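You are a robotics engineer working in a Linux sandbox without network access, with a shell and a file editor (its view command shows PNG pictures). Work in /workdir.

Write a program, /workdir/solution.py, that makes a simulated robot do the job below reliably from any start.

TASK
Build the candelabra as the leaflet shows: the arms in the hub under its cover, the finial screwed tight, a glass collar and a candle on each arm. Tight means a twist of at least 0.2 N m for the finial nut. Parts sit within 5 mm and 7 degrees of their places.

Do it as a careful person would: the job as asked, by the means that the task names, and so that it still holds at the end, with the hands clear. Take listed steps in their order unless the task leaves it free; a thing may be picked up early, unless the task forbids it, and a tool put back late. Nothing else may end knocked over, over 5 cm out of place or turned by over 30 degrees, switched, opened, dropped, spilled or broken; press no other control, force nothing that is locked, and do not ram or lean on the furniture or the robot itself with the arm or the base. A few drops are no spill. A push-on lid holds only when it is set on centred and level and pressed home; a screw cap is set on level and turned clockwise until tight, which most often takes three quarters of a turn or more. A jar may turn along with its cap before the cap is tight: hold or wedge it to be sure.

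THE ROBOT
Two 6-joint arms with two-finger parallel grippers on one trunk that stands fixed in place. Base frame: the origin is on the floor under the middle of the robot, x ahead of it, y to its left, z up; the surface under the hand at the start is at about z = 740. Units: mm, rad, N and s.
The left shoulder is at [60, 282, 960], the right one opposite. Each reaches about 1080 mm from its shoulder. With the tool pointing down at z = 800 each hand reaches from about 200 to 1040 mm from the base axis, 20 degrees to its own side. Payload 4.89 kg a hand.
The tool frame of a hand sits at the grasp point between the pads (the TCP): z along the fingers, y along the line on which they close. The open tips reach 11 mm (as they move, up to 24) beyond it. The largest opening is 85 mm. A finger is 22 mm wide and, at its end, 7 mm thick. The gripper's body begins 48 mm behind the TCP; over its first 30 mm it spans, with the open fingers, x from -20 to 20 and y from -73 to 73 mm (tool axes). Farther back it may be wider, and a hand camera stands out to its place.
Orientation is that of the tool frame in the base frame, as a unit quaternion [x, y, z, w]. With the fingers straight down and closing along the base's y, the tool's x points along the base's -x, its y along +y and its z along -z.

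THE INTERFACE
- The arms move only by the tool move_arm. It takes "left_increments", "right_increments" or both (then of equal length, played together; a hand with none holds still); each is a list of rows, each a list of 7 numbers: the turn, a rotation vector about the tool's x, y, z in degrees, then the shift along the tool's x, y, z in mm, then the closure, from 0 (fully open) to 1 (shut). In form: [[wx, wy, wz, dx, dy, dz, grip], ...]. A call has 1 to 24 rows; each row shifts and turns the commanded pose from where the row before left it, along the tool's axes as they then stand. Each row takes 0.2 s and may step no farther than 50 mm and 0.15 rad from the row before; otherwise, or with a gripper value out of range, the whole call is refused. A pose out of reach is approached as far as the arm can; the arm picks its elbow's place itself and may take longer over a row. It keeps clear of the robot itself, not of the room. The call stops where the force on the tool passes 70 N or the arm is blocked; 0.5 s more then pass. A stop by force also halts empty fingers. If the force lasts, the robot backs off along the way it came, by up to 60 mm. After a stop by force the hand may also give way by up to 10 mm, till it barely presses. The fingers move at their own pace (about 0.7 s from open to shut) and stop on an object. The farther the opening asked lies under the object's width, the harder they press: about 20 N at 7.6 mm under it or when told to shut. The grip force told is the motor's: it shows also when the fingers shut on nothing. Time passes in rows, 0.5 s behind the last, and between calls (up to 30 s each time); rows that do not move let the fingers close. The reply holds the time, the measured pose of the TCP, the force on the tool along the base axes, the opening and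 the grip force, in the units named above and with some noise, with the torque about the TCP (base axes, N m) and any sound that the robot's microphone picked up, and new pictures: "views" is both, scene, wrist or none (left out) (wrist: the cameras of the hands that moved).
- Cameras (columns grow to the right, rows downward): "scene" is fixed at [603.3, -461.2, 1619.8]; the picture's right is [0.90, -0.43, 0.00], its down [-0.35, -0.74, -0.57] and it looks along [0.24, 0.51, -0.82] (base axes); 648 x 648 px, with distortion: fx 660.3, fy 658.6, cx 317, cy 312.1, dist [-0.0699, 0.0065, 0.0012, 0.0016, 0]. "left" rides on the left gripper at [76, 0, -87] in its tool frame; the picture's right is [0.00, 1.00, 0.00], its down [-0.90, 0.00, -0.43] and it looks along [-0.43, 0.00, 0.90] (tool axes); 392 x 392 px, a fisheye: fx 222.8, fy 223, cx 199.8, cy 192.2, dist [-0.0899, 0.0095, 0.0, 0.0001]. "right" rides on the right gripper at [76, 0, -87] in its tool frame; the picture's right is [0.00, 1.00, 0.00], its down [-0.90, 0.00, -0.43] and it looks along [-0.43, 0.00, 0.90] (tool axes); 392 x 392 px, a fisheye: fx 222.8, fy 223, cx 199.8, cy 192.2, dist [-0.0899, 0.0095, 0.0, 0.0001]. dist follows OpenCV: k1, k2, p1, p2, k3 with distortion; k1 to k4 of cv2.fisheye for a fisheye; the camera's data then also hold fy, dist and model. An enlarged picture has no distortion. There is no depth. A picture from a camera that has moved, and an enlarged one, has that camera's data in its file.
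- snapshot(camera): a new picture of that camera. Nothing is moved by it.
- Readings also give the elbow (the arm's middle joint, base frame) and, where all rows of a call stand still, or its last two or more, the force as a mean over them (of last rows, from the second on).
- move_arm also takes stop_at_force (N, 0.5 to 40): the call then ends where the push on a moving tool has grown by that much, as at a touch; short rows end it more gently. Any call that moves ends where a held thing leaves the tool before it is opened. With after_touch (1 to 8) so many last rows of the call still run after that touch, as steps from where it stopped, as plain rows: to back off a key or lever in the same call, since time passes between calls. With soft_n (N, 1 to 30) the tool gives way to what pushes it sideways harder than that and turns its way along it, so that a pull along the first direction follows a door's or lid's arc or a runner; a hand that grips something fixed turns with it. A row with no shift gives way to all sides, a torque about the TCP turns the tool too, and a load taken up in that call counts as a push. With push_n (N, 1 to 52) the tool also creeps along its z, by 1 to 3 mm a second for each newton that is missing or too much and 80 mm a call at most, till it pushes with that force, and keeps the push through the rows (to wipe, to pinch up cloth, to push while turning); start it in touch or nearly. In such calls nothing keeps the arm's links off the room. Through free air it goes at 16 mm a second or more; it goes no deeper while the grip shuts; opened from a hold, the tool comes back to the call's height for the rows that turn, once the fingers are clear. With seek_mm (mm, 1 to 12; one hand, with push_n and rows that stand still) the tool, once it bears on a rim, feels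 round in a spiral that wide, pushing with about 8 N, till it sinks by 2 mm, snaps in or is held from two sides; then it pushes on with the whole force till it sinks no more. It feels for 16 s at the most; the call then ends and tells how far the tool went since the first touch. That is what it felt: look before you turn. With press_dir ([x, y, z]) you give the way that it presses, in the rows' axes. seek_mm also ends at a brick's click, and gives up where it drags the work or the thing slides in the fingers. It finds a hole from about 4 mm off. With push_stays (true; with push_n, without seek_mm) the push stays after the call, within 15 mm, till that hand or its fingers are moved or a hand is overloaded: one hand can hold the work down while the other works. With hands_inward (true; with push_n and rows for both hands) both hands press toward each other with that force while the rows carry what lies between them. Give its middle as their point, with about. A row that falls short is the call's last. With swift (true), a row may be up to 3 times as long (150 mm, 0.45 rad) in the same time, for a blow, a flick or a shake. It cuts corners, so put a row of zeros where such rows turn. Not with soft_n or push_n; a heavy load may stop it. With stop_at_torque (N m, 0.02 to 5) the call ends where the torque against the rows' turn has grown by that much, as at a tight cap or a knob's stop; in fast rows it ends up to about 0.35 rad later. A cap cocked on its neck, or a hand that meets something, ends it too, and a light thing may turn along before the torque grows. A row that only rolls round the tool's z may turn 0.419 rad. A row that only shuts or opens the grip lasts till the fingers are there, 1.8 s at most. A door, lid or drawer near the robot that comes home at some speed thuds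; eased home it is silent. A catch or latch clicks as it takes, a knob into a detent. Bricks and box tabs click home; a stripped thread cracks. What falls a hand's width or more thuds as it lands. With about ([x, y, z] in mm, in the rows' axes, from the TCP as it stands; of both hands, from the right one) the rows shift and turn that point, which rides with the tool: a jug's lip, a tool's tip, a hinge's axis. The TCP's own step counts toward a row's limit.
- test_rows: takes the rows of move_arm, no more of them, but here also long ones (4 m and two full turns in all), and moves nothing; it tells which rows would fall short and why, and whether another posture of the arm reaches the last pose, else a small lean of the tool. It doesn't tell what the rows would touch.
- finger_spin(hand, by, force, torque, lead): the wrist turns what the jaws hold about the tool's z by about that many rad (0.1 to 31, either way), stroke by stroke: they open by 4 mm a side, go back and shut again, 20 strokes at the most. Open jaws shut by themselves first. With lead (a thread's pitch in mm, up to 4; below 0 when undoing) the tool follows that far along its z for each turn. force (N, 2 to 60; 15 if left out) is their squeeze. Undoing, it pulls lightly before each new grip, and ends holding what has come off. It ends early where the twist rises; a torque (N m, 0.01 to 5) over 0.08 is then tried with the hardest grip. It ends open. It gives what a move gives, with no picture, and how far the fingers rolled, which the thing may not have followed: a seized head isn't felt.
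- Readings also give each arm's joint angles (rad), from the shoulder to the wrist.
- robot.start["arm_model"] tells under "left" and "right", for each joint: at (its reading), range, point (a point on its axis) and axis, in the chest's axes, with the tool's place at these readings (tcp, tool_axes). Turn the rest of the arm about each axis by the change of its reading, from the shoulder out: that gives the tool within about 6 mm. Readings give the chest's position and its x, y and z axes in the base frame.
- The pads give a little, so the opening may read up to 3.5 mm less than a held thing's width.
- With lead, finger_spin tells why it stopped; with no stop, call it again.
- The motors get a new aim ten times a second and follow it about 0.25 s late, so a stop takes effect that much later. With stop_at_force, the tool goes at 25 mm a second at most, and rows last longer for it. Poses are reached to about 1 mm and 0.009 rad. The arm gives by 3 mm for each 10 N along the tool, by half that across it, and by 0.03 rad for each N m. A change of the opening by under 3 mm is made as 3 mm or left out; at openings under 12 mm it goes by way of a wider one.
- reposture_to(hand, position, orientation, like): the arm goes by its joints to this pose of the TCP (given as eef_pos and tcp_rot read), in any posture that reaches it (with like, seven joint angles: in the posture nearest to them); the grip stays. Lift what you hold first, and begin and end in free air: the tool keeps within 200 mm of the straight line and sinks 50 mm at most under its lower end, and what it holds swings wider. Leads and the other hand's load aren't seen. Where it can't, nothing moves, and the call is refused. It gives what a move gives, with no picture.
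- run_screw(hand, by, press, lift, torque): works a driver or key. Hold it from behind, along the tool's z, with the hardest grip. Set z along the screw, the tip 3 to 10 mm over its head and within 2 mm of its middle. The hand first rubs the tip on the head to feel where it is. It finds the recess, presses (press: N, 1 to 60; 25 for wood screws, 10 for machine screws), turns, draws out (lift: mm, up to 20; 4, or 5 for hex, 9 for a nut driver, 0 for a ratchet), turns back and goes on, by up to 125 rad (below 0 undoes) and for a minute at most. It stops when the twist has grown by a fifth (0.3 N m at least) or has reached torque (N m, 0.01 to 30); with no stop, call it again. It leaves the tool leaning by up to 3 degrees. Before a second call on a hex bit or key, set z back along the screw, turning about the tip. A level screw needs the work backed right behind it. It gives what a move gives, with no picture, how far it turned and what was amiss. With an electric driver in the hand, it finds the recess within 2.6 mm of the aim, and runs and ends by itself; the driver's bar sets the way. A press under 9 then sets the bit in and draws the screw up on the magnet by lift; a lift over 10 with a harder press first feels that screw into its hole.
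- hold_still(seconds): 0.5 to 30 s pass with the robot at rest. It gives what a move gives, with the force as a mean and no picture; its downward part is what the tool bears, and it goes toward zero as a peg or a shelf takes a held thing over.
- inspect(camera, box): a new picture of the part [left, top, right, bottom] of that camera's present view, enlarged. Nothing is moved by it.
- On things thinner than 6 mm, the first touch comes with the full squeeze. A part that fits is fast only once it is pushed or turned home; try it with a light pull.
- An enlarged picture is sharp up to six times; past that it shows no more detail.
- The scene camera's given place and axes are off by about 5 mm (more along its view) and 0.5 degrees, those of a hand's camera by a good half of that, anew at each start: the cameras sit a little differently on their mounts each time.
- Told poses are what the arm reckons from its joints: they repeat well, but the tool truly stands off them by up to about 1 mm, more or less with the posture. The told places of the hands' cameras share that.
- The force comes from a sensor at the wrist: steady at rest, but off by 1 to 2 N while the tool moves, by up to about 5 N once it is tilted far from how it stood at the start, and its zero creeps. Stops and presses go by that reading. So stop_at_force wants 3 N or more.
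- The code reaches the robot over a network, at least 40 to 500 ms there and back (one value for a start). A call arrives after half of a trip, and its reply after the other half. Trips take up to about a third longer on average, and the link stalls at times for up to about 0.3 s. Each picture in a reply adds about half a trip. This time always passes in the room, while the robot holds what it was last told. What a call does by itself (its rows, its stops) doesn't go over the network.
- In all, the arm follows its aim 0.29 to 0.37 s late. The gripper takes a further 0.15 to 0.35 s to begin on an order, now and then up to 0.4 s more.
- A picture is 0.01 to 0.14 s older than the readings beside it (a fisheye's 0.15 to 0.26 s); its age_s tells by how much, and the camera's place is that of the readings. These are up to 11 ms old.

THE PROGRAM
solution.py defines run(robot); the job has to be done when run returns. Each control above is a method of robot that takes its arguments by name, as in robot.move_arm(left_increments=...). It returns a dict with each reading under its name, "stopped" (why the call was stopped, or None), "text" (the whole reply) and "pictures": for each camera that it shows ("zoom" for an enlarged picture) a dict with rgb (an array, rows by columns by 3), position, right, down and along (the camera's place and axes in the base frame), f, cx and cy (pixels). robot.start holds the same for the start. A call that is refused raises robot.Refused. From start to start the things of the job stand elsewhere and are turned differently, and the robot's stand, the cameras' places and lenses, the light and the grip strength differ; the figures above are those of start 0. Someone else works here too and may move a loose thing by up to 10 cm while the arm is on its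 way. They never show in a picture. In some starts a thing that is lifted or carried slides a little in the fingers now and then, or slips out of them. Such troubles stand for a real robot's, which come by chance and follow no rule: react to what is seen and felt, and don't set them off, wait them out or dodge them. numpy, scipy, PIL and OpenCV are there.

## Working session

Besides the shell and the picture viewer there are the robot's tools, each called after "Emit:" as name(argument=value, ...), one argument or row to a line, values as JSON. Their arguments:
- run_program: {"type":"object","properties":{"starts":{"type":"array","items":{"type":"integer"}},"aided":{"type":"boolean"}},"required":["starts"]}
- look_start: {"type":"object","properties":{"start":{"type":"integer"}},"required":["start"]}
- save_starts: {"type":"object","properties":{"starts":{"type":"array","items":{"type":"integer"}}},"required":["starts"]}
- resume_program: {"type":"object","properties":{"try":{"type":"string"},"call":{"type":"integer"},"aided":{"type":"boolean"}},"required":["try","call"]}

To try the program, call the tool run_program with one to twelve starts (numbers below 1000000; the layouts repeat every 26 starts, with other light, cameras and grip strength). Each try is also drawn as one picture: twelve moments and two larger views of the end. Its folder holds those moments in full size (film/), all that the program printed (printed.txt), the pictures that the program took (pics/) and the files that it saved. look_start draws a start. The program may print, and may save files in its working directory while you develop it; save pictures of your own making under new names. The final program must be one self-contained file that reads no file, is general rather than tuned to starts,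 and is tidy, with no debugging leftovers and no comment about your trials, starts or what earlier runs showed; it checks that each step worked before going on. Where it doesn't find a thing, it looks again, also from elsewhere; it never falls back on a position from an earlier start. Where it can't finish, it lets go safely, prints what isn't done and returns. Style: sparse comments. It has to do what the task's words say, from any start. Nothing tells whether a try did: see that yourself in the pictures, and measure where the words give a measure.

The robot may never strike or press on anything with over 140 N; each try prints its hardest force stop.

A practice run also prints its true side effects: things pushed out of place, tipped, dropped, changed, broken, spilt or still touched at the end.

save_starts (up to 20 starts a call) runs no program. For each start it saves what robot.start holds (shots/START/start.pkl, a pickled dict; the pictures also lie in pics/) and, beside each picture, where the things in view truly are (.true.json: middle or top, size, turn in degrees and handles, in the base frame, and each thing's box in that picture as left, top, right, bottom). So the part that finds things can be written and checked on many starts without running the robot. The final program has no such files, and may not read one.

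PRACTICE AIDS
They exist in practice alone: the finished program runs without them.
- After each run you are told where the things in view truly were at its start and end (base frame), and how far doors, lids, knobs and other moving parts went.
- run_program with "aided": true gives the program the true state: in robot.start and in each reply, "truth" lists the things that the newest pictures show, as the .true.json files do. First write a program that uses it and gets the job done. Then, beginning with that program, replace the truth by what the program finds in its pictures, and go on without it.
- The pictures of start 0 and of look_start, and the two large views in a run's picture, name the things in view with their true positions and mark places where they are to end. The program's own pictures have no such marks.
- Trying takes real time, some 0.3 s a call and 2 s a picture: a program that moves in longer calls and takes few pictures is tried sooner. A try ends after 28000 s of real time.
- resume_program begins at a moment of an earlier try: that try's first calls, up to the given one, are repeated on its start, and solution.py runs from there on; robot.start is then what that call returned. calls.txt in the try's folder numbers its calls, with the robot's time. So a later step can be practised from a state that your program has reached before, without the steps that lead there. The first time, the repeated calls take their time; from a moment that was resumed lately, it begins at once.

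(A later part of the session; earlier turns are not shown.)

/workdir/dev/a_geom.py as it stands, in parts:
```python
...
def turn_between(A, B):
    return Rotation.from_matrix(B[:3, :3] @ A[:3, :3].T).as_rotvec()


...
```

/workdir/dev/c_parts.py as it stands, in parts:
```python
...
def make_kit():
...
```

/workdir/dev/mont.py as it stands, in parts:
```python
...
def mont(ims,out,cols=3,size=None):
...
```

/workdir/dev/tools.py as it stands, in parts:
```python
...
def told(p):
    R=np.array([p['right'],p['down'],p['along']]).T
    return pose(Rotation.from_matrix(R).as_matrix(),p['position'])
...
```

```bash
cd /workdir/dev; cat base.py tools.py exp7.py mont.py; cat ../show_truth.py; python3 ../show_truth.py 0 2>/dev/null || (cd ..; python3 show_truth.py 0)
```

```text
import pickle, os
A=np.array
def down(yaw=0,lean=0,roll=0):
    return rot(EZ,yaw)@rot(EY,-lean)@DOWN@rot(EZ,roll)
CAM=pose(np.array([[0,1,0],[-.9028,0,-.43],[-.43,0,.9028]]).T,[76,0,-87])
class Bot:
    def __init__(s,robot):
        s.r=robot;s.last=dict(robot.start);s.grip={'left':0,'right':0};s.n=0
        s.ch={h:Chain(h,robot.start) for h in HANDS}
    def T(s,h): return pose(Rotation.from_quat(s.last[h+'_tcp_rot']).as_matrix(),s.last[h+'_eef_pos'])
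    def call(s,name,**k):
        r=getattr(s.r,name)(**k); s.last.update(r); return r
    def follow(s,h,path,**k):
        P=np.concatenate([s.T(h)[None],path]); D=inv(P[:-1])@P[1:]
        rows=np.c_[np.degrees(Rotation.from_matrix(D[:,:3,:3]).as_rotvec()),D[:,:3,3],np.full(len(D),s.grip[h])].tolist()
        for i in range(0,len(rows),24):
            r=s.call('move_arm',**{h+'_increments':rows[i:i+24]},**k)
            if r['stopped']: print('STOP',r['stopped']);break
        return r
    def go(s,h,T,step=40,**k): return s.follow(h,line(s.T(h),T,step),**k)
    def jgo(s,h,T):
        c=s.ch[h]; q0,_=c.inverse(s.T(h)); q1,sl=c.inverse(T)
        if sl<0: print('SLACK',sl,q1)
        n=2
        while True:
            P=c.forward(q0+np.linspace(0,1,n+1)[:,None]*(q1-q0))[0]; D=inv(P[:-1])@P[1:]
            if norm(D[:,:3,3]).max()<45 and Rotation.from_matrix(D[:,:3,:3]).magnitude().max()<.14: break
            n+=1
        return s.follow(h,P[1:])
    def close(s,h,g):
        s.grip[h]=g
        r=s.call('move_arm',**{h+'_increments':[[0,0,0,0,0,0,g]]}); return r
    def rest(s,t=.5): return s.call('hold_still',seconds=t)
    def say(s,h,tag=''):
        l=s.last; print(tag,h,l['time_s'],l[h+'_eef_pos'],'F',l[h+'_wrist_force'],'M',l[h+'_ft_torque'],'open',l[h+'_opening'],l[h+'_grip_force'],l['stopped'])
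    def zoom(s,h,box,tag=''):
        r=s.r.inspect(camera=h,box=[float(b) for b in box]); p=r['pictures']['zoom']
        p['tools']={k:s.T(k) for k in HANDS}; p['open']={k:s.last[k+'_opening'] for k in HANDS}; p['hand']=h; p['truth']=r.get('truth'); p['tag']=tag
        pickle.dump(p,open(f'z{s.n:03d}.pkl','wb')); s.n+=1
        return p
    def look(s,h,P,size,tag=''):
        c=s.r.start['pictures'][h]; T=s.T(h)@CAM; q=apply(inv(T),P)
        r=np.hypot(q[0],q[1]); th=np.arctan2(r,q[2]); k=c['dist']
        d=th*(1+k[0]*th**2+k[1]*th**4+k[2]*th**6+k[3]*th**8)/max(r,1e-9)
        u=A([c['cx']+c['f']*d*q[0],c['cy']+c['fy']*d*q[1]])
        w=max(33,c['f']*np.arctan(size/2/norm(q))); u=np.clip(u,w,392-w)
        return s.zoom(h,[u[0]-w,u[1]-w,u[0]+w,u[1]+w],tag)
    def aim(s,target,dist,R):
        return pose(R,A(target)-dist*R@CAM[:3,2]-R@CAM[:3,3])
import sys,glob,pickle,time
sys.path.insert(0,'/workdir/dev')
from mont import mont
np.set_printoptions(precision=2,suppress=True,linewidth=170)
def loadrun(run): return [pickle.load(open(f,'rb')) for f in sorted(glob.glob(f'/workdir/runs/{run:03d}_*/z*.pkl'))]
def told(p):
    R=np.array([p['right'],p['down'],p['along']]).T
    return pose(Rotation.from_matrix(R).as_matrix(),p['position'])
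def draw(view,items,scale=2,crop=None):
    im=cv2.resize(view.rgb[...,::-1],None,fx=scale,fy=scale,interpolation=cv2.INTER_CUBIC)
    U=[]
    for shape,T in items:
        P,N,w,o,_=view.edges(shape,T)
        uv=(view.project(P)[0]+.5)*scale-.5; U.append(uv)
        for u,oo in zip(uv,o): cv2.circle(im,(int(round(u[0])),int(round(u[1]))),1,(0,255,0) if oo else (255,255,0),-1)
    if crop and len(np.concatenate(U)):
        U=np.concatenate(U); c=(U.min(0)+U.max(0))/2; r=(U.max(0)-U.min(0)).max()/2*crop+5
        im=cv2.getRectSubPix(im,(int(2*r),int(2*r)),tuple(c))
    return im
def run(robot):
    b=Bot(robot)
    def box(h,pts):
        c=robot.start['pictures'][h]; q=apply(inv(b.T(h)@CAM),A(pts,float))
        r=np.hypot(q[:,0],q[:,1]); th=np.arctan2(r,q[:,2]); k=c['dist']
        d=th*(1+k[0]*th**2+k[1]*th**4+k[2]*th**6+k[3]*th**8)/np.maximum(r,1e-9)
        u=np.c_[c['cx']+c['f']*d*q[:,0],c['cy']+c['fy']*d*q[:,1]]
        return np.clip(np.r_[u.min(0),u.max(0)],0,392)
    for h,ys in (('left',(620,420,220)),('right',(-460,-270,-90,70))):
        for i,y in enumerate(ys):
            b.jgo(h,pose(down(0,14),[780 if abs(y)!=70 else 760,y,1075])); b.rest()
            if i==0:
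                b.look(h,apply(b.T(h),[0,45,-8]),60,'finger'); b.look(h,apply(b.T(h),[0,-45,-8]),60,'finger')
            for x,w in ((690,330),(900,340)):
                b.look(h,[x,y,750],w*1.12,'survey')
            if y in(220,70): b.look(h,[1070,y,850],640,'leaflet')
        b.jgo(h,pose(down(0),[600,450 if h=='left' else -400,1075]))
import sys,cv2,numpy as np
def mont(ims,out,cols=3,size=None):
    ims=[cv2.imread(i) if isinstance(i,str) else i for i in ims]
    size=size or max(i.shape[0] for i in ims)
    ims=[cv2.resize(i,(size*i.shape[1]//i.shape[0],size),interpolation=cv2.INTER_CUBIC if size>i.shape[0] else cv2.INTER_AREA) for i in ims]
    w=max(i.shape[1] for i in ims)
    rows=(len(ims)+cols-1)//cols
    W=np.zeros((rows*size,cols*w,3),np.uint8)
    for k,i in enumerate(ims): W[k//cols*size:k//cols*size+size,k%cols*w:k%cols*w+i.shape[1]]=i
    cv2.imwrite(out,W)
if __name__=='__main__':
    mont(sys.argv[4:],sys.argv[1],int(sys.argv[2]),int(sys.argv[3]))
import pickle,sys,json,glob
import numpy as np
for s in sys.argv[1:]:
    d=pickle.load(open(f'shots/{s}/start.pkl','rb'))
    T={}
    for f in glob.glob(f'shots/{s}/pics/*.true.json'):
        for t in json.load(open(f))['things']:
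            T[(t['name'],tuple(t['centre']))]=t
    print('== start',s, d['left_eef_pos'],d['right_eef_pos'],d['chest position'],d['pictures']['scene']['position'],d['pictures']['scene']['along'])
    for k in sorted(T):
        t=T[k]; print('  ',t['name'],t['centre'],t['size'],'yaw',t['yaw'],'tilt',t['tilt'],t['foot_top_z'])
== start 0 [571.6, 284.5, 1059.9] [610.6, -191.3, 1080.0] [0.2, -0.0, 960.0] [ 603.3 -461.2 1619.8] [ 0.2427  0.5105 -0.8249]
   arm hub [893.0, 303.0, 769.0] [58.0, 58.0, 41.0] yaw -147.0 tilt 0 [748.0, 789.0]
   candelabra arm [628.0, 431.0, 756.0] [103.0, 36.0, 64.0] yaw 120.0 tilt 90 [734.0, 777.0]
   candelabra arm [786.0, 451.0, 784.0] [103.0, 36.0, 64.0] yaw -91.0 tilt 0 [752.0, 816.0]
   candelabra arm [940.0, 435.0, 755.0] [103.0, 36.0, 64.0] yaw -75.0 tilt 101 [726.0, 784.0]
   candelabra foot [866.0, 149.0, 821.0] [120.0, 120.0, 162.0] yaw -130.0 tilt 0 [740.0, 902.0]
   finial nut [727.0, -262.0, 761.0] [27.0, 27.0, 42.0] yaw 56.0 tilt 90 [748.0, 775.0]
   glass bead [736.0, 297.0, 771.0] [52.0, 49.0, 46.0] yaw -71.0 tilt 0 [748.0, 794.0]
   glass collar [769.0, -82.0, 758.0] [58.0, 55.0, 20.0] yaw 180.0 tilt 0 [748.0, 768.0]
   glass collar [818.0, -261.0, 758.0] [58.0, 55.0, 20.0] yaw -80.0 tilt 0 [748.0, 768.0]
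   glass collar [823.0, -183.0, 758.0] [58.0, 55.0, 20.0] yaw -94.0 tilt 0 [748.0, 768.0]
   hub cover [657.0, -151.0, 756.0] [54.0, 51.0, 22.0] yaw 37.0 tilt 12 [738.0, 775.0]
   parts board [785.0, 399.0, 754.0] [240.0, 250.0, 29.0] yaw -91.0 tilt 0 [740.0, 769.0]
   parts board [803.0, -178.0, 752.0] [240.0, 250.0, 24.0] yaw -80.0 tilt 0 [740.0, 764.0]
   short candle [873.0, -89.0, 795.0] [18.0, 18.0, 94.0] yaw -80.0 tilt 0 [748.0, 842.0]
   short candle [886.0, -163.0, 795.0] [18.0, 18.0, 94.0] yaw -80.0 tilt 0 [748.0, 842.0]
   short candle [900.0, -237.0, 795.0] [18.0, 18.0, 94.0] yaw -80.0 tilt 0 [748.0, 842.0]
```

View /workdir/start0/pics/000_scene.png

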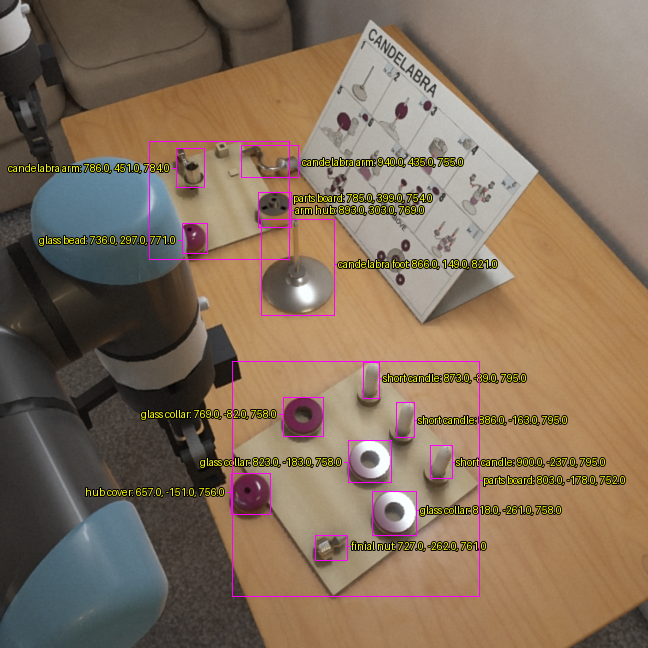

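```bash
cd /workdir; ls runs/009_start0 runs/009_start0/pics | head -80; python3 - <<'E'
import sys; sys.path.insert(0,'dev')
import pickle,glob
from mont import mont
P=[pickle.load(open(f,'rb')) for f in sorted(glob.glob('runs/009_start2/z*.pkl'))]
mont([p['rgb'][...,::-1] for p in P],'m1.png',5,392)
for p in P: print(p['tag'],p['hand'],round(p['f']),round(p['cx']),round(p['cy']))
print(P[0].keys()); print(P[2]['truth'][:2])
E
```

```text
runs/009_start0:
calls.txt
film
film.png
pics
printed.txt
solution.py
z000.pkl
z001.pkl
z002.pkl
z003.pkl
z004.pkl
z005.pkl
z006.pkl
z007.pkl
z008.pkl
z009.pkl
z010.pkl
z011.pkl
z012.pkl
z013.pkl
z014.pkl
z015.pkl
z016.pkl
z017.pkl
z018.pkl
z019.pkl

runs/009_start0/pics:
000_left.json
000_left.png
000_right.json
000_right.png
000_scene.json
000_scene.png
003_zoom.json
003_zoom.png
004_zoom.json
004_zoom.png
005_zoom.json
005_zoom.png
006_zoom.json
006_zoom.png
010_zoom.json
010_zoom.png
011_zoom.json
011_zoom.png
014_zoom.json
014_zoom.png
015_zoom.json
015_zoom.png
016_zoom.json
016_zoom.png
021_zoom.json
021_zoom.png
022_zoom.json
022_zoom.png
023_zoom.json
023_zoom.png
024_zoom.json
024_zoom.png
028_zoom.json
028_zoom.png
029_zoom.json
029_zoom.png
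032_zoom.json
032_zoom.png
033_zoom.json
033_zoom.png
037_zoom.json
037_zoom.png
038_zoom.json
038_zoom.png
039_zoom.json
039_zoom.png
finger left 484 -68 -14
finger left 484 460 -14
survey left 239 195 385
survey left 373 197 294
survey left 239 196 384
survey left 375 194 293
survey left 239 196 384
survey left 372 194 294
leaflet left 165 194 95
finger right 484 -68 -14
finger right 484 460 -14
survey right 239 193 386
survey right 374 194 294
survey right 239 201 386
survey right 372 198 297
survey right 238 192 385
survey right 373 193 293
survey right 240 199 386
survey right 395 198 276
leaflet right 171 198 86
dict_keys(['position', 'right', 'down', 'along', 'f', 'cx', 'cy', 'age_s', 'rgb', 'tools', 'open', 'hand', 'truth', 'tag'])
[{'name': 'candelabra foot', 'centre': [873.0, 99.0, 821.0], 'size': [120.0, 120.0, 162.0], 'yaw': -35.0, 'tilt': 0, 'foot_top_z': [740.0, 902.0]}, {'name': 'glass bead', 'centre': [642.0, 343.0, 764.0], 'size': [52.0, 49.0, 46.0], 'yaw': 89.0, 'tilt': 135, 'foot_top_z': [731.0, 798.0]}]
```

View /workdir/m1.png

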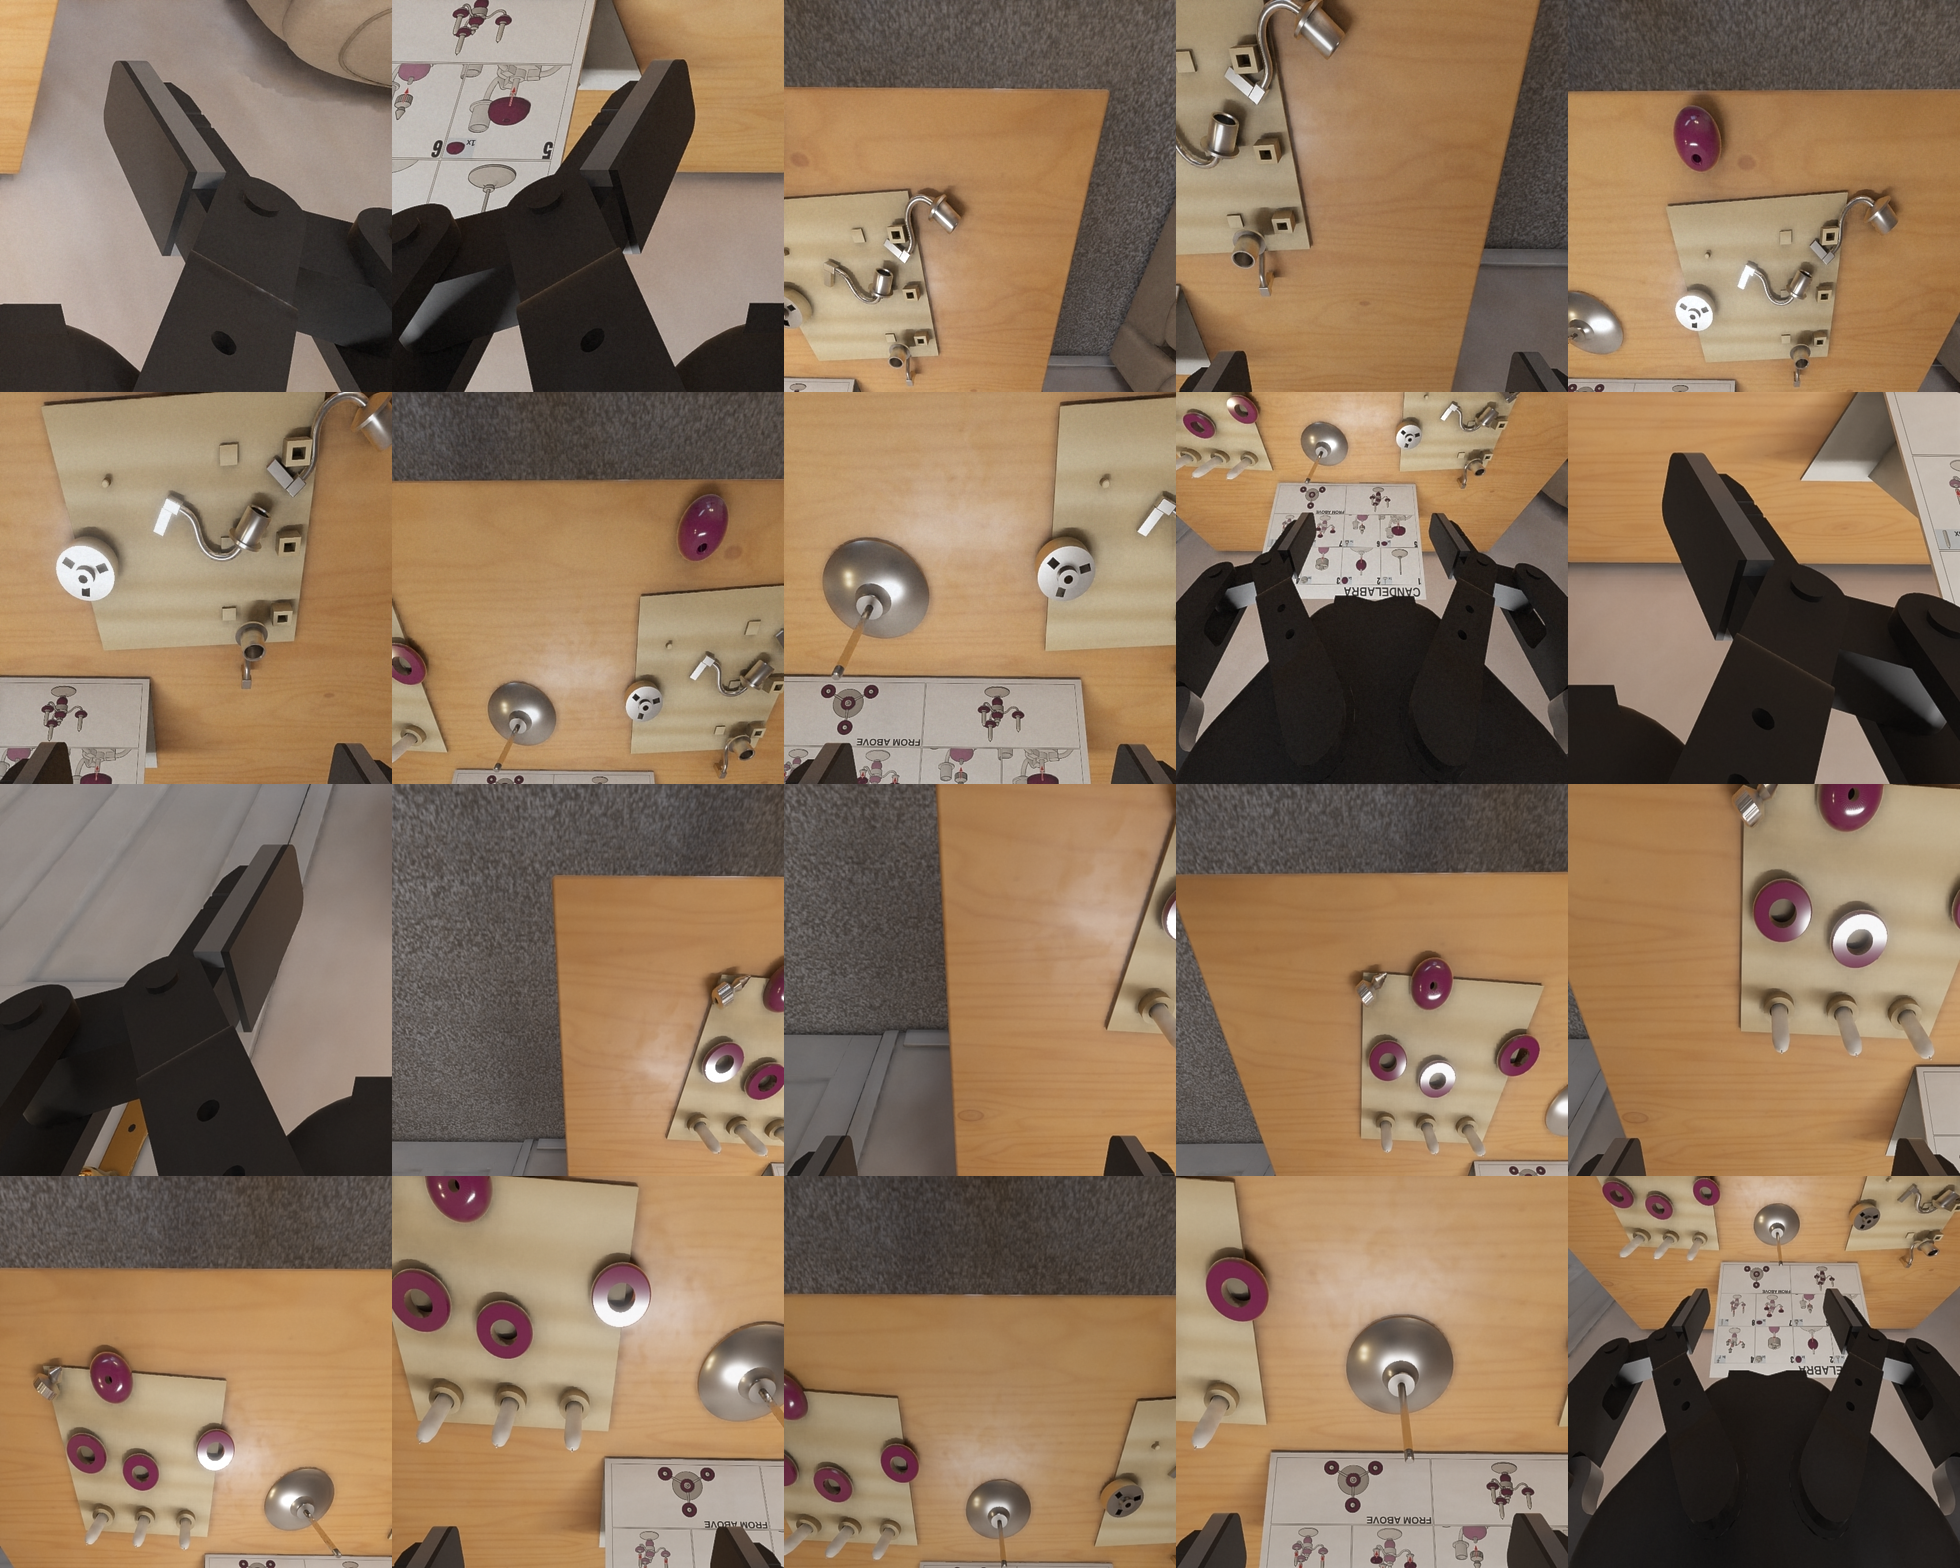

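Emit:
run_program(
  starts=[1,3,5,6,7,8,9,10,11,12],
  aided=true,
)

```text
start 1: the program ran to its end; ended at 31 s after 36 calls; force stops 0; side effects: none; picture: runs/010_start1/film.png
truly, at the start (base frame, mm): candelabra foot middle [886.0, 91.0, 821.0], turned 177.0 degrees; glass bead middle [653.0, 580.0, 763.0], turned -90.0 degrees; hub cover middle [732.0, -266.0, 759.0], turned 47.0 degrees; arm hub middle [650.0, 285.0, 765.0], turned -71.0 degrees; candelabra arm middle [669.0, 447.0, 756.0], turned -126.0 degrees; glass collar middle [964.0, -273.0, 750.0], turned -117.0 degrees; short candle middle [895.0, -80.0, 795.0], turned -90.0 degrees; candelabra arm middle [796.0, 454.0, 784.0], turned -90.0 degrees; glass collar middle [819.0, -139.0, 758.0], turned 47.0 degrees; short candle middle [895.0, -155.0, 795.0], turned -90.0 degrees; candelabra arm middle [913.0, 307.0, 777.0], turned 84.0 degrees; glass collar middle [810.0, -240.0, 758.0], turned -90.0 degrees; short candle middle [895.0, -230.0, 795.0], turned -90.0 degrees; finial nut middle [832.0, -64.0, 761.0], turned -126.0 degrees; parts board middle [810.0, -155.0, 752.0], turned -90.0 degrees; parts board middle [795.0, 403.0, 754.0], turned -90.0 degrees
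truly, at the end (base frame, mm): candelabra foot middle [886.0, 91.0, 821.0], turned 177.0 degrees; glass bead middle [653.0, 580.0, 763.0], turned -90.0 degrees; hub cover middle [732.0, -266.0, 759.0], turned 47.0 degrees; arm hub middle [650.0, 285.0, 765.0], turned -71.0 degrees; candelabra arm middle [669.0, 447.0, 756.0], turned -126.0 degrees; glass collar middle [964.0, -273.0, 750.0], turned -117.0 degrees; short candle middle [895.0, -80.0, 795.0], turned -90.0 degrees; candelabra arm middle [796.0, 454.0, 784.0], turned -90.0 degrees; glass collar middle [819.0, -139.0, 758.0], turned 47.0 degrees; short candle middle [895.0, -155.0, 795.0], turned -90.0 degrees; candelabra arm middle [913.0, 307.0, 777.0], turned 84.0 degrees; glass collar middle [810.0, -240.0, 758.0], turned -90.0 degrees; short candle middle [895.0, -230.0, 795.0], turned -90.0 degrees; finial nut middle [832.0, -64.0, 761.0], turned -126.0 degrees; parts board middle [795.0, 403.0, 754.0], turned -90.0 degrees

start 3: the program ran to its end; ended at 38 s after 36 calls; force stops 0; side effects: none; picture: runs/010_start3/film.png
truly, at the start (base frame, mm): candelabra foot middle [881.0, 223.0, 821.0], turned -162.0 degrees; glass bead middle [654.0, 409.0, 764.0], turned -73.0 degrees; hub cover middle [702.0, -6.0, 759.0], turned -130.0 degrees; arm hub middle [852.0, 380.0, 766.0], turned 29.0 degrees; candelabra arm middle [688.0, 624.0, 756.0], turned -138.0 degrees; glass collar middle [713.0, -176.0, 758.0], turned -8.0 degrees; short candle middle [892.0, 7.0, 795.0], turned -94.0 degrees; candelabra arm middle [828.0, 552.0, 783.0], turned 47.0 degrees; glass collar middle [827.0, -57.0, 758.0], turned -23.0 degrees; short candle middle [887.0, -68.0,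 795.0], turned -94.0 degrees; candelabra arm middle [891.0, 505.0, 761.0], turned -38.0 degrees; glass collar middle [797.0, -147.0, 758.0], turned -94.0 degrees; short candle middle [882.0, -143.0, 795.0], turned -94.0 degrees; finial nut middle [848.0, 48.0, 761.0], turned 28.0 degrees; parts board middle [802.0, -63.0, 752.0], turned -94.0 degrees
truly, at the end (base frame, mm): candelabra foot middle [881.0, 223.0, 821.0], turned -162.0 degrees; glass bead middle [654.0, 409.0, 764.0], turned -73.0 degrees; hub cover middle [702.0, -6.0, 759.0], turned -130.0 degrees; arm hub middle [852.0, 380.0, 766.0], turned 29.0 degrees; candelabra arm middle [688.0, 624.0, 756.0], turned -138.0 degrees; glass collar middle [713.0, -176.0, 758.0], turned -8.0 degrees; short candle middle [892.0, 7.0, 795.0], turned -94.0 degrees; candelabra arm middle [828.0, 552.0, 783.0], turned 47.0 degrees; glass collar middle [827.0, -57.0, 758.0], turned -23.0 degrees; short candle middle [887.0, -68.0, 795.0], turned -94.0 degrees; candelabra arm middle [891.0, 505.0, 761.0], turned -38.0 degrees; glass collar middle [797.0, -147.0, 758.0], turned -94.0 degrees; short candle middle [882.0, -143.0, 795.0], turned -94.0 degrees; finial nut middle [848.0, 48.0, 761.0], turned 28.0 degrees; parts board middle [828.0, 517.0, 754.0], turned -99.0 degrees

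start 5: the program ran to its end; ended at 43 s after 36 calls; force stops 0; side effects: none; picture: runs/010_start5/film.png
truly, at the start (base frame, mm): candelabra foot middle [848.0, -100.0, 821.0], turned 140.0 degrees; glass bead middle [665.0, 108.0, 763.0], turned -25.0 degrees; hub cover middle [656.0, -390.0, 755.0], turned -40.0 degrees; arm hub middle [660.0, 322.0, 761.0], turned 180.0 degrees; candelabra arm middle [1001.0, 269.0, 753.0], turned -120.0 degrees; glass collar middle [808.0, -246.0, 758.0], turned -172.0 degrees; short candle middle [891.0, -271.0, 795.0], turned -92.0 degrees; candelabra arm middle [810.0, 301.0, 770.0], turned -128.0 degrees; glass collar middle [804.0, -343.0, 758.0], turned -92.0 degrees; short candle middle [889.0, -346.0, 795.0], turned -92.0 degrees; candelabra arm middle [793.0, 196.0, 761.0], turned -100.0 degrees; glass collar middle [781.0, -436.0, 758.0], turned 30.0 degrees; short candle middle [886.0, -421.0, 795.0], turned -92.0 degrees; finial nut middle [956.0, -245.0, 753.0], turned -113.0 degrees; parts board middle [827.0, 226.0, 754.0], turned -91.0 degrees; parts board middle [804.0, -343.0, 752.0], turned -92.0 degrees
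truly, at the end (base frame, mm): candelabra foot middle [848.0, -100.0, 821.0], turned 140.0 degrees; glass bead middle [665.0, 108.0, 763.0], turned -25.0 degrees; hub cover middle [656.0, -390.0, 755.0], turned -40.0 degrees; arm hub middle [660.0, 322.0, 761.0], turned 180.0 degrees; candelabra arm middle [1001.0, 269.0, 753.0], turned -120.0 degrees; glass collar middle [808.0, -246.0, 758.0], turned -172.0 degrees; short candle middle [891.0, -271.0, 795.0], turned -92.0 degrees; candelabra arm middle [810.0, 301.0, 770.0], turned -128.0 degrees; glass collar middle [804.0, -343.0, 758.0], turned -92.0 degrees; short candle middle [889.0, -346.0, 795.0], turned -92.0 degrees; candelabra arm middle [793.0, 196.0, 761.0], turned -100.0 degrees; glass collar middle [781.0, -436.0, 758.0], turned 30.0 degrees; short candle middle [886.0, -421.0, 795.0], turned -92.0 degrees; finial nut middle [956.0, -245.0, 753.0], turned -113.0 degrees; parts board middle [804.0, -343.0, 752.0], turned -92.0 degrees

start 6: the program ran to its end; ended at 41 s after 36 calls; force stops 0; side effects: none; picture: runs/010_start6/film.png
truly, at the start (base frame, mm): candelabra foot middle [856.0, 233.0, 821.0], turned 44.0 degrees; glass bead middle [719.0, 413.0, 771.0], turned 25.0 degrees; hub cover middle [742.0, 10.0, 759.0], turned -91.0 degrees; arm hub middle [821.0, 441.0, 769.0], turned -146.0 degrees; candelabra arm middle [703.0, 546.0, 777.0], turned -51.0 degrees; glass collar middle [684.0, -88.0, 755.0], turned 166.0 degrees; short candle middle [907.0, 22.0, 795.0], turned -91.0 degrees; candelabra arm middle [808.0, 569.0, 784.0], turned -93.0 degrees; glass collar middle [820.0, -52.0, 758.0], turned -91.0 degrees; short candle middle [905.0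, -53.0, 795.0], turned -91.0 degrees; candelabra arm middle [932.0, 658.0, 772.0], turned -83.0 degrees; glass collar middle [781.0, -143.0, 758.0], turned -3.0 degrees; short candle middle [904.0, -128.0, 795.0], turned -91.0 degrees; finial nut middle [658.0, 0.0, 753.0], turned -121.0 degrees; parts board middle [805.0, 518.0, 754.0], turned -93.0 degrees; parts board middle [820.0, -52.0, 752.0], turned -91.0 degrees
truly, at the end (base frame, mm): candelabra foot middle [856.0, 233.0, 821.0], turned 44.0 degrees; glass bead middle [719.0, 413.0, 771.0], turned 25.0 degrees; hub cover middle [742.0, 10.0, 759.0], turned -91.0 degrees; arm hub middle [821.0, 441.0, 769.0], turned -146.0 degrees; candelabra arm middle [703.0, 546.0, 777.0], turned -51.0 degrees; glass collar middle [684.0, -88.0, 755.0], turned 166.0 degrees; short candle middle [907.0, 22.0, 795.0], turned -91.0 degrees; candelabra arm middle [808.0, 569.0, 784.0], turned -93.0 degrees; glass collar middle [820.0, -52.0, 758.0], turned -91.0 degrees; short candle middle [905.0, -53.0, 795.0], turned -91.0 degrees; candelabra arm middle [932.0, 658.0, 772.0], turned -83.0 degrees; glass collar middle [781.0, -143.0, 758.0], turned -3.0 degrees; short candle middle [904.0, -128.0, 795.0], turned -91.0 degrees; finial nut middle [658.0, 0.0, 753.0], turned -121.0 degrees; parts board middle [805.0, 518.0, 754.0], turned -93.0 degrees

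start 7: the program ran to its end; ended at 36 s after 36 calls; force stops 0; side effects: none; picture: runs/010_start7/film.png
truly, at the start (base frame, mm): candelabra foot middle [861.0, 119.0, 821.0], turned 76.0 degrees; glass bead middle [752.0, 287.0, 771.0], turned -98.0 degrees; hub cover middle [678.0, -85.0, 759.0], turned 114.0 degrees; arm hub middle [841.0, 321.0, 769.0], turned -146.0 degrees; candelabra arm middle [689.0, 492.0, 777.0], turned -27.0 degrees; glass collar middle [694.0, -234.0, 758.0], turned 85.0 degrees; short candle middle [877.0, -71.0, 795.0], turned -89.0 degrees; candelabra arm middle [809.0, 453.0, 784.0], turned -90.0 degrees; glass collar middle [787.0, -138.0, 758.0], turned -168.0 degrees; short candle middle [879.0, -146.0, 795.0], turned -89.0 degrees; candelabra arm middle [914.0, 469.0, 777.0], turned -153.0 degrees; glass collar middle [787.0, -256.0, 758.0], turned -175.0 degrees; short candle middle [880.0, -221.0, 795.0], turned -89.0 degrees; finial nut middle [955.0, -88.0, 753.0], turned 164.0 degrees; parts board middle [809.0, 401.0, 754.0], turned -90.0 degrees; parts board middle [794.0, -148.0, 752.0], turned -89.0 degrees
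truly, at the end (base frame, mm): candelabra foot middle [861.0, 119.0, 821.0], turned 76.0 degrees; glass bead middle [752.0, 287.0, 771.0], turned -98.0 degrees; hub cover middle [678.0, -85.0, 759.0], turned 114.0 degrees; arm hub middle [841.0, 321.0, 769.0], turned -146.0 degrees; candelabra arm middle [689.0, 492.0, 777.0], turned -27.0 degrees; glass collar middle [694.0, -234.0, 758.0], turned 85.0 degrees; short candle middle [877.0, -71.0, 795.0], turned -89.0 degrees; candelabra arm middle [809.0, 453.0, 784.0], turned -90.0 degrees; glass collar middle [787.0, -138.0, 758.0], turned -168.0 degrees; short candle middle [879.0, -146.0, 795.0], turned -89.0 degrees; candelabra arm middle [914.0, 469.0, 777.0], turned -153.0 degrees; glass collar middle [787.0, -256.0, 758.0], turned -175.0 degrees; short candle middle [880.0, -221.0, 795.0], turned -89.0 degrees; finial nut middle [955.0, -88.0, 753.0], turned 164.0 degrees; parts board middle [809.0, 401.0, 754.0], turned -90.0 degrees

start 8: the program ran to its end; ended at 34 s after 36 calls; force stops 0; side effects: none; picture: runs/010_start8/film.png
truly, at the start (base frame, mm): candelabra foot middle [868.0, 85.0, 821.0], turned 101.0 degrees; glass bead middle [722.0, 479.0, 771.0], turned -159.0 degrees; hub cover middle [669.0, -132.0, 756.0], turned 85.0 degrees; arm hub middle [945.0, 268.0, 766.0], turned 83.0 degrees; candelabra arm middle [650.0, 408.0, 753.0], turned -109.0 degrees; glass collar middle [659.0, -278.0, 751.0], turned 111.0 degrees; short candle middle [895.0, -130.0, 795.0], turned -90.0 degrees; candelabra arm middle [827.0, 410.0, 784.0], turned -99.0 degrees; glass collar middle [837.0, -191.0, 758.0], turned 76.0 degrees; short candle middle [895.0, -205.0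, 795.0], turned -90.0 degrees; candelabra arm middle [669.0, 287.0, 756.0], turned -139.0 degrees; glass collar middle [831.0, -288.0, 758.0], turned 10.0 degrees; short candle middle [895.0, -280.0, 795.0], turned -90.0 degrees; finial nut middle [718.0, -198.0, 761.0], turned -168.0 degrees; parts board middle [819.0, 359.0, 754.0], turned -99.0 degrees; parts board middle [810.0, -205.0, 752.0], turned -90.0 degrees
truly, at the end (base frame, mm): candelabra foot middle [868.0, 85.0, 821.0], turned 101.0 degrees; glass bead middle [722.0, 479.0, 771.0], turned -159.0 degrees; hub cover middle [669.0, -132.0, 756.0], turned 85.0 degrees; arm hub middle [945.0, 268.0, 766.0], turned 83.0 degrees; candelabra arm middle [650.0, 408.0, 753.0], turned -109.0 degrees; glass collar middle [659.0, -278.0, 751.0], turned 111.0 degrees; short candle middle [895.0, -130.0, 795.0], turned -90.0 degrees; candelabra arm middle [827.0, 410.0, 784.0], turned -99.0 degrees; glass collar middle [837.0, -191.0, 758.0], turned 76.0 degrees; short candle middle [895.0, -205.0, 795.0], turned -90.0 degrees; candelabra arm middle [669.0, 287.0, 756.0], turned -139.0 degrees; glass collar middle [831.0, -288.0, 758.0], turned 10.0 degrees; short candle middle [895.0, -280.0, 795.0], turned -90.0 degrees; finial nut middle [718.0, -198.0, 761.0], turned -168.0 degrees; parts board middle [819.0, 359.0, 754.0], turned -99.0 degrees; parts board middle [810.0, -205.0, 752.0], turned -90.0 degrees

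start 9: the program ran to its end; ended at 32 s after 36 calls; force stops 0; side effects: none; picture: runs/010_start9/film.png
truly, at the start (base frame, mm): candelabra foot middle [861.0, 139.0, 821.0], turned -123.0 degrees; glass bead middle [789.0, 336.0, 771.0], turned -148.0 degrees; hub cover middle [669.0, -174.0, 759.0], turned 177.0 degrees; arm hub middle [912.0, 354.0, 769.0], turned -145.0 degrees; candelabra arm middle [611.0, 343.0, 749.0], turned -35.0 degrees; glass collar middle [770.0, -95.0, 758.0], turned -78.0 degrees; short candle middle [855.0, -87.0, 795.0], turned -78.0 degrees; candelabra arm middle [810.0, 477.0, 784.0], turned -94.0 degrees; glass collar middle [788.0, -178.0, 758.0], turned -78.0 degrees; short candle middle [871.0, -160.0, 795.0], turned -78.0 degrees; candelabra arm middle [976.0, 473.0, 771.0], turned -137.0 degrees; glass collar middle [806.0, -261.0, 758.0], turned -78.0 degrees; short candle middle [887.0, -234.0, 795.0], turned -78.0 degrees; finial nut middle [731.0, -288.0, 761.0], turned -124.0 degrees; parts board middle [806.0, 426.0, 754.0], turned -94.0 degrees; parts board middle [788.0, -178.0, 752.0], turned -78.0 degrees
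truly, at the end (base frame, mm): candelabra foot middle [861.0, 139.0, 821.0], turned -123.0 degrees; glass bead middle [789.0, 336.0, 771.0], turned -148.0 degrees; hub cover middle [669.0, -174.0, 759.0], turned 177.0 degrees; arm hub middle [912.0, 354.0, 769.0], turned -145.0 degrees; candelabra arm middle [611.0, 343.0, 749.0], turned -35.0 degrees; glass collar middle [770.0, -95.0, 758.0], turned -78.0 degrees; short candle middle [855.0, -87.0, 795.0], turned -78.0 degrees; candelabra arm middle [810.0, 477.0, 784.0], turned -94.0 degrees; glass collar middle [788.0, -178.0, 758.0], turned -78.0 degrees; short candle middle [871.0, -160.0, 795.0], turned -78.0 degrees; candelabra arm middle [976.0, 473.0, 771.0], turned -137.0 degrees; glass collar middle [806.0, -261.0, 758.0], turned -78.0 degrees; short candle middle [887.0, -234.0, 795.0], turned -78.0 degrees; finial nut middle [731.0, -288.0, 761.0], turned -124.0 degrees; parts board middle [806.0, 426.0, 754.0], turned -94.0 degrees; parts board middle [788.0, -178.0, 752.0], turned -78.0 degrees

start 10: the program ran to its end; ended at 28 s after 36 calls; force stops 0; side effects: none; picture: runs/010_start10/film.png
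truly, at the start (base frame, mm): candelabra foot middle [840.0, 154.0, 821.0], turned 20.0 degrees; glass bead middle [656.0, 350.0, 763.0], turned 43.0 degrees; hub cover middle [664.0, -87.0, 756.0], turned 174.0 degrees; arm hub middle [947.0, 343.0, 766.0], turned -12.0 degrees; candelabra arm middle [728.0, 466.0, 784.0], turned -91.0 degrees; glass collar middle [942.0, -81.0, 754.0], turned -176.0 degrees; short candle middle [888.0, -92.0, 795.0], turned -87.0 degrees; candelabra arm middle [784.0, 471.0, 769.0], turned -134.0 degrees; glass collar middle [807.0, -172.0, 758.0], turned -87.0 degrees; short candle middle [892.0, -167.0, 795.0], turned -87.0 degrees; candelabra arm middle [890.0, 466.0, 784.0], turned -90.0 degrees; glass collar middle [812.0, -257.0, 758.0], turned -87.0 degrees; short candle middle [897.0, -242.0, 795.0], turned -87.0 degrees; finial nut middle [733.0, -278.0, 761.0], turned 83.0 degrees; parts board middle [807.0, -172.0, 752.0], turned -87.0 degrees; parts board middle [810.0, 415.0, 754.0], turned -90.0 degrees
truly, at the end (base frame, mm): candelabra foot middle [840.0, 154.0, 821.0], turned 20.0 degrees; glass bead middle [656.0, 350.0, 763.0], turned 43.0 degrees; hub cover middle [664.0, -87.0, 756.0], turned 174.0 degrees; arm hub middle [947.0, 343.0, 766.0], turned -12.0 degrees; candelabra arm middle [728.0, 466.0, 784.0], turned -91.0 degrees; glass collar middle [942.0, -81.0, 754.0], turned -176.0 degrees; short candle middle [888.0, -92.0, 795.0], turned -87.0 degrees; candelabra arm middle [784.0, 471.0, 769.0], turned -134.0 degrees; glass collar middle [807.0, -172.0, 758.0], turned -87.0 degrees; short candle middle [892.0, -167.0, 795.0], turned -87.0 degrees; candelabra arm middle [890.0, 466.0, 784.0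], turned -90.0 degrees; glass collar middle [812.0, -257.0, 758.0], turned -87.0 degrees; short candle middle [897.0, -242.0, 795.0], turned -87.0 degrees; finial nut middle [733.0, -278.0, 761.0], turned 83.0 degrees; parts board middle [810.0, 415.0, 754.0], turned -90.0 degrees

start 11: the program ran to its end; ended at 33 s after 36 calls; force stops 0; side effects: none; picture: runs/010_start11/film.png
truly, at the start (base frame, mm): candelabra foot middle [867.0, 89.0, 821.0], turned -117.0 degrees; glass bead middle [736.0, 300.0, 771.0], turned -99.0 degrees; hub cover middle [696.0, -25.0, 757.0], turned 115.0 degrees; arm hub middle [825.0, 332.0, 769.0], turned 80.0 degrees; candelabra arm middle [677.0, 515.0, 762.0], turned -72.0 degrees; glass collar middle [695.0, -134.0, 758.0], turned 160.0 degrees; short candle middle [907.0, -82.0, 795.0], turned -93.0 degrees; candelabra arm middle [811.0, 466.0, 784.0], turned -77.0 degrees; glass collar middle [819.0, -153.0, 758.0], turned -93.0 degrees; short candle middle [904.0, -157.0, 795.0], turned -93.0 degrees; candelabra arm middle [975.0, 432.0, 771.0], turned 180.0 degrees; glass collar middle [815.0, -238.0, 758.0], turned -93.0 degrees; short candle middle [900.0, -232.0, 795.0], turned -93.0 degrees; finial nut middle [655.0, -255.0, 753.0], turned 113.0 degrees; parts board middle [819.0, -153.0, 752.0], turned -93.0 degrees
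truly, at the end (base frame, mm): candelabra foot middle [867.0, 89.0, 821.0], turned -117.0 degrees; glass bead middle [736.0, 300.0, 771.0], turned -99.0 degrees; hub cover middle [696.0, -25.0, 757.0], turned 115.0 degrees; arm hub middle [825.0, 332.0, 769.0], turned 80.0 degrees; candelabra arm middle [677.0, 515.0, 762.0], turned -72.0 degrees; glass collar middle [695.0, -134.0, 758.0], turned 160.0 degrees; short candle middle [907.0, -82.0, 795.0], turned -93.0 degrees; candelabra arm middle [811.0, 466.0, 784.0], turned -77.0 degrees; glass collar middle [819.0, -153.0, 758.0], turned -93.0 degrees; short candle middle [904.0, -157.0, 795.0], turned -93.0 degrees; candelabra arm middle [975.0, 432.0, 771.0], turned 180.0 degrees; glass collar middle [815.0, -238.0, 758.0], turned -93.0 degrees; short candle middle [900.0, -232.0, 795.0], turned -93.0 degrees; finial nut middle [655.0, -255.0, 753.0], turned 113.0 degrees; parts board middle [822.0, 416.0, 754.0], turned -77.0 degrees

start 12: the program ran to its end; ended at 32 s after 36 calls; force stops 0; side effects: none; picture: runs/010_start12/film.png
truly, at the start (base frame, mm): candelabra foot middle [854.0, 81.0, 821.0], turned -155.0 degrees; glass bead middle [660.0, 289.0, 763.0], turned 28.0 degrees; hub cover middle [724.0, -118.0, 759.0], turned 113.0 degrees; arm hub middle [881.0, 240.0, 769.0], turned -160.0 degrees; candelabra arm middle [657.0, 458.0, 753.0], turned -68.0 degrees; glass collar middle [678.0, -321.0, 756.0], turned 149.0 degrees; short candle middle [890.0, -139.0, 795.0], turned -88.0 degrees; candelabra arm middle [831.0, 401.0, 784.0], turned -93.0 degrees; glass collar middle [807.0, -217.0, 758.0], turned -88.0 degrees; short candle middle [892.0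, -214.0, 795.0], turned -88.0 degrees; candelabra arm middle [916.0, 399.0, 769.0], turned 144.0 degrees; glass collar middle [772.0, -302.0, 758.0], turned 103.0 degrees; short candle middle [894.0, -289.0, 795.0], turned -88.0 degrees; finial nut middle [953.0, -106.0, 753.0], turned -125.0 degrees; parts board middle [828.0, 349.0, 754.0], turned -93.0 degrees; parts board middle [807.0, -217.0, 752.0], turned -88.0 degrees
truly, at the end (base frame, mm): candelabra foot middle [854.0, 81.0, 821.0], turned -155.0 degrees; glass bead middle [660.0, 289.0, 763.0], turned 28.0 degrees; hub cover middle [724.0, -118.0, 759.0], turned 113.0 degrees; arm hub middle [881.0, 240.0, 769.0], turned -160.0 degrees; candelabra arm middle [657.0, 458.0, 753.0], turned -68.0 degrees; glass collar middle [678.0, -321.0, 756.0], turned 149.0 degrees; short candle middle [890.0, -139.0, 795.0], turned -88.0 degrees; candelabra arm middle [831.0, 401.0, 784.0], turned -93.0 degrees; glass collar middle [807.0, -217.0, 758.0], turned -88.0 degrees; short candle middle [892.0, -214.0, 795.0], turned -88.0 degrees; candelabra arm middle [916.0, 399.0, 769.0], turned 144.0 degrees; glass collar middle [772.0, -302.0, 758.0], turned 103.0 degrees; short candle middle [894.0, -289.0, 795.0], turned -88.0 degrees; finial nut middle [953.0, -106.0, 753.0], turned -125.0 degrees; parts board middle [828.0, 349.0, 754.0], turned -93.0 degrees; parts board middle [807.0, -217.0, 752.0], turned -88.0 degrees
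```

```bash
cd /workdir; cat > dev/load.py <<'E'
import sys,glob,pickle,time,json
sys.path.insert(0,'/workdir/dev')
def source(*names):
    for n in names: exec(compile(open(f'/workdir/dev/{n}.py').read(),n,'exec'),sys._getframe(1).f_globals)
def survey(start):
    return [pickle.load(open(f,'rb')) for f in sorted(glob.glob(f'/workdir/runs/0[01][90]_start{start}/z*.pkl'))]
E
cat > /tmp/a.py <<'E'
import sys; sys.path.insert(0,'/workdir/dev')
from load import *
source('a_geom','b_shapes','c_parts','d_vision','tools')
t=time.time(); KIT=make_kit(); print(time.time()-t)
for s in (1,3):
    for p in survey(s):
        if p['tag']=='leaflet': continue
        A=told(p); B=p['tools'][p['hand']]@MOUNT
        print(p['hand'],p['tag'],A[:3,3]-B[:3,3],np.degrees(turn_between(B,A)))
print(p['position'],p['right'],p['along']); print(open('runs/010_start1/calls.txt').read()[:1200])
E
python3 /tmp/a.py
```

```text
0.15707969665527344
left finger [-0.13 -0.41 -1.  ] [ 0.03  0.02 -0.11]
left finger [-0.13 -0.41 -1.  ] [ 0.02  0.02 -0.1 ]
left survey [-0.13 -0.41 -1.  ] [ 0.03  0.02 -0.11]
left survey [-0.13 -0.41 -1.  ] [ 0.03  0.02 -0.11]
left survey [-0.65 -0.34 -1.1 ] [ 0.04 -0.02 -0.08]
left survey [-0.65 -0.34 -1.1 ] [ 0.04 -0.02 -0.08]
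left survey [-0.3  -0.4  -1.38] [-0.01 -0.04 -0.01]
left survey [-0.3  -0.4  -1.38] [-0.01 -0.04 -0.01]
right finger [-0.95  1.06  0.2 ] [ 0.04  0.03 -0.04]
right finger [-0.95  1.06  0.2 ] [ 0.04  0.03 -0.04]
right survey [-0.95  1.06  0.2 ] [ 0.04  0.03 -0.04]
right survey [-0.95  1.06  0.2 ] [ 0.04  0.03 -0.04]
right survey [-0.8   1.26 -0.08] [-0.04 -0.07 -0.02]
right survey [-0.8   1.26 -0.08] [-0.04 -0.07 -0.02]
right survey [-0.8   0.78 -0.02] [-0.   -0.03  0.04]
right survey [-0.8   0.78 -0.02] [-0.   -0.03  0.04]
right survey [-0.75  1.04  0.3 ] [ 0.09  0.08 -0.07]
right survey [-0.75  1.04  0.3 ] [ 0.09  0.08 -0.07]
left finger [-1.63  0.06 -2.  ] [ 0.02 -0.04 -0.01]
left finger [-1.63  0.16 -2.  ] [ 0.02 -0.04 -0.01]
left survey [-1.63  0.06 -2.  ] [ 0.01 -0.04 -0.01]
left survey [-1.63  0.06 -2.  ] [ 0.02 -0.04 -0.01]
left survey [-1.4  -0.35 -1.62] [0.   0.03 0.06]
left survey [-1.4  -0.35 -1.62] [0.   0.03 0.06]
left survey [-1.42 -0.57 -1.72] [0.01 0.1  0.05]
left survey [-1.42 -0.57 -1.62] [0.01 0.1  0.05]
right finger [-0.2   0.9   0.18] [0.05 0.01 0.08]
right finger [-0.2   0.9   0.08] [0.04 0.01 0.09]
right survey [-0.2   0.9   0.08] [0.05 0.01 0.08]
right survey [-0.2   0.9   0.08] [0.05 0.01 0.08]
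right survey [-0.53  0.82 -0.  ] [ 0.04 -0.07 -0.01]
right survey [-0.53  0.82 -0.  ] [ 0.04 -0.07 -0.01]
right survey [-0.15  1.06 -0.  ] [ 0.02 -0.03 -0.03]
right survey [-0.15  1.06 -0.  ] [ 0.02 -0.04 -0.03]
right survey [-0.16  0.84  0.01] [ 0.01 -0.08  0.01]
right survey [-0.16  0.84  0.01] [ 0.01 -0.08  0.  ]
[ 665.2   70.6 1141.1] [-0.  1. -0.] [ 0.63  0.   -0.77]
1 3.0 s move_arm
2 4.1 s hold_still
3 4.2 s inspect
4 4.3 s inspect
5 4.5 s inspect
6 4.7 s inspect
7 6.5 s move_arm
8 7.6 s hold_still
9 7.7 s inspect
10 7.9 s inspect
11 9.9 s move_arm
12 11.0 s hold_still
13 11.1 s inspect
14 11.2 s inspect
15 11.4 s inspect
16 13.8 s move_arm
17 15.8 s move_arm
18 16.9 s hold_still
19 17.0 s inspect
20 17.2 s inspect
21 17.4 s inspect
22 17.5 s inspect
23 19.4 s move_arm
24 20.5 s hold_still
25 20.6 s inspect
26 20.7 s inspect
27 22.8 s move_arm
28 23.9 s hold_still
29 24.0 s inspect
30 24.1 s inspect
31 25.8 s move_arm
32 26.9 s hold_still
33 27.0 s inspect
34 27.1 s inspect
35 27.3 s inspect
36 31.0 s move_arm
```

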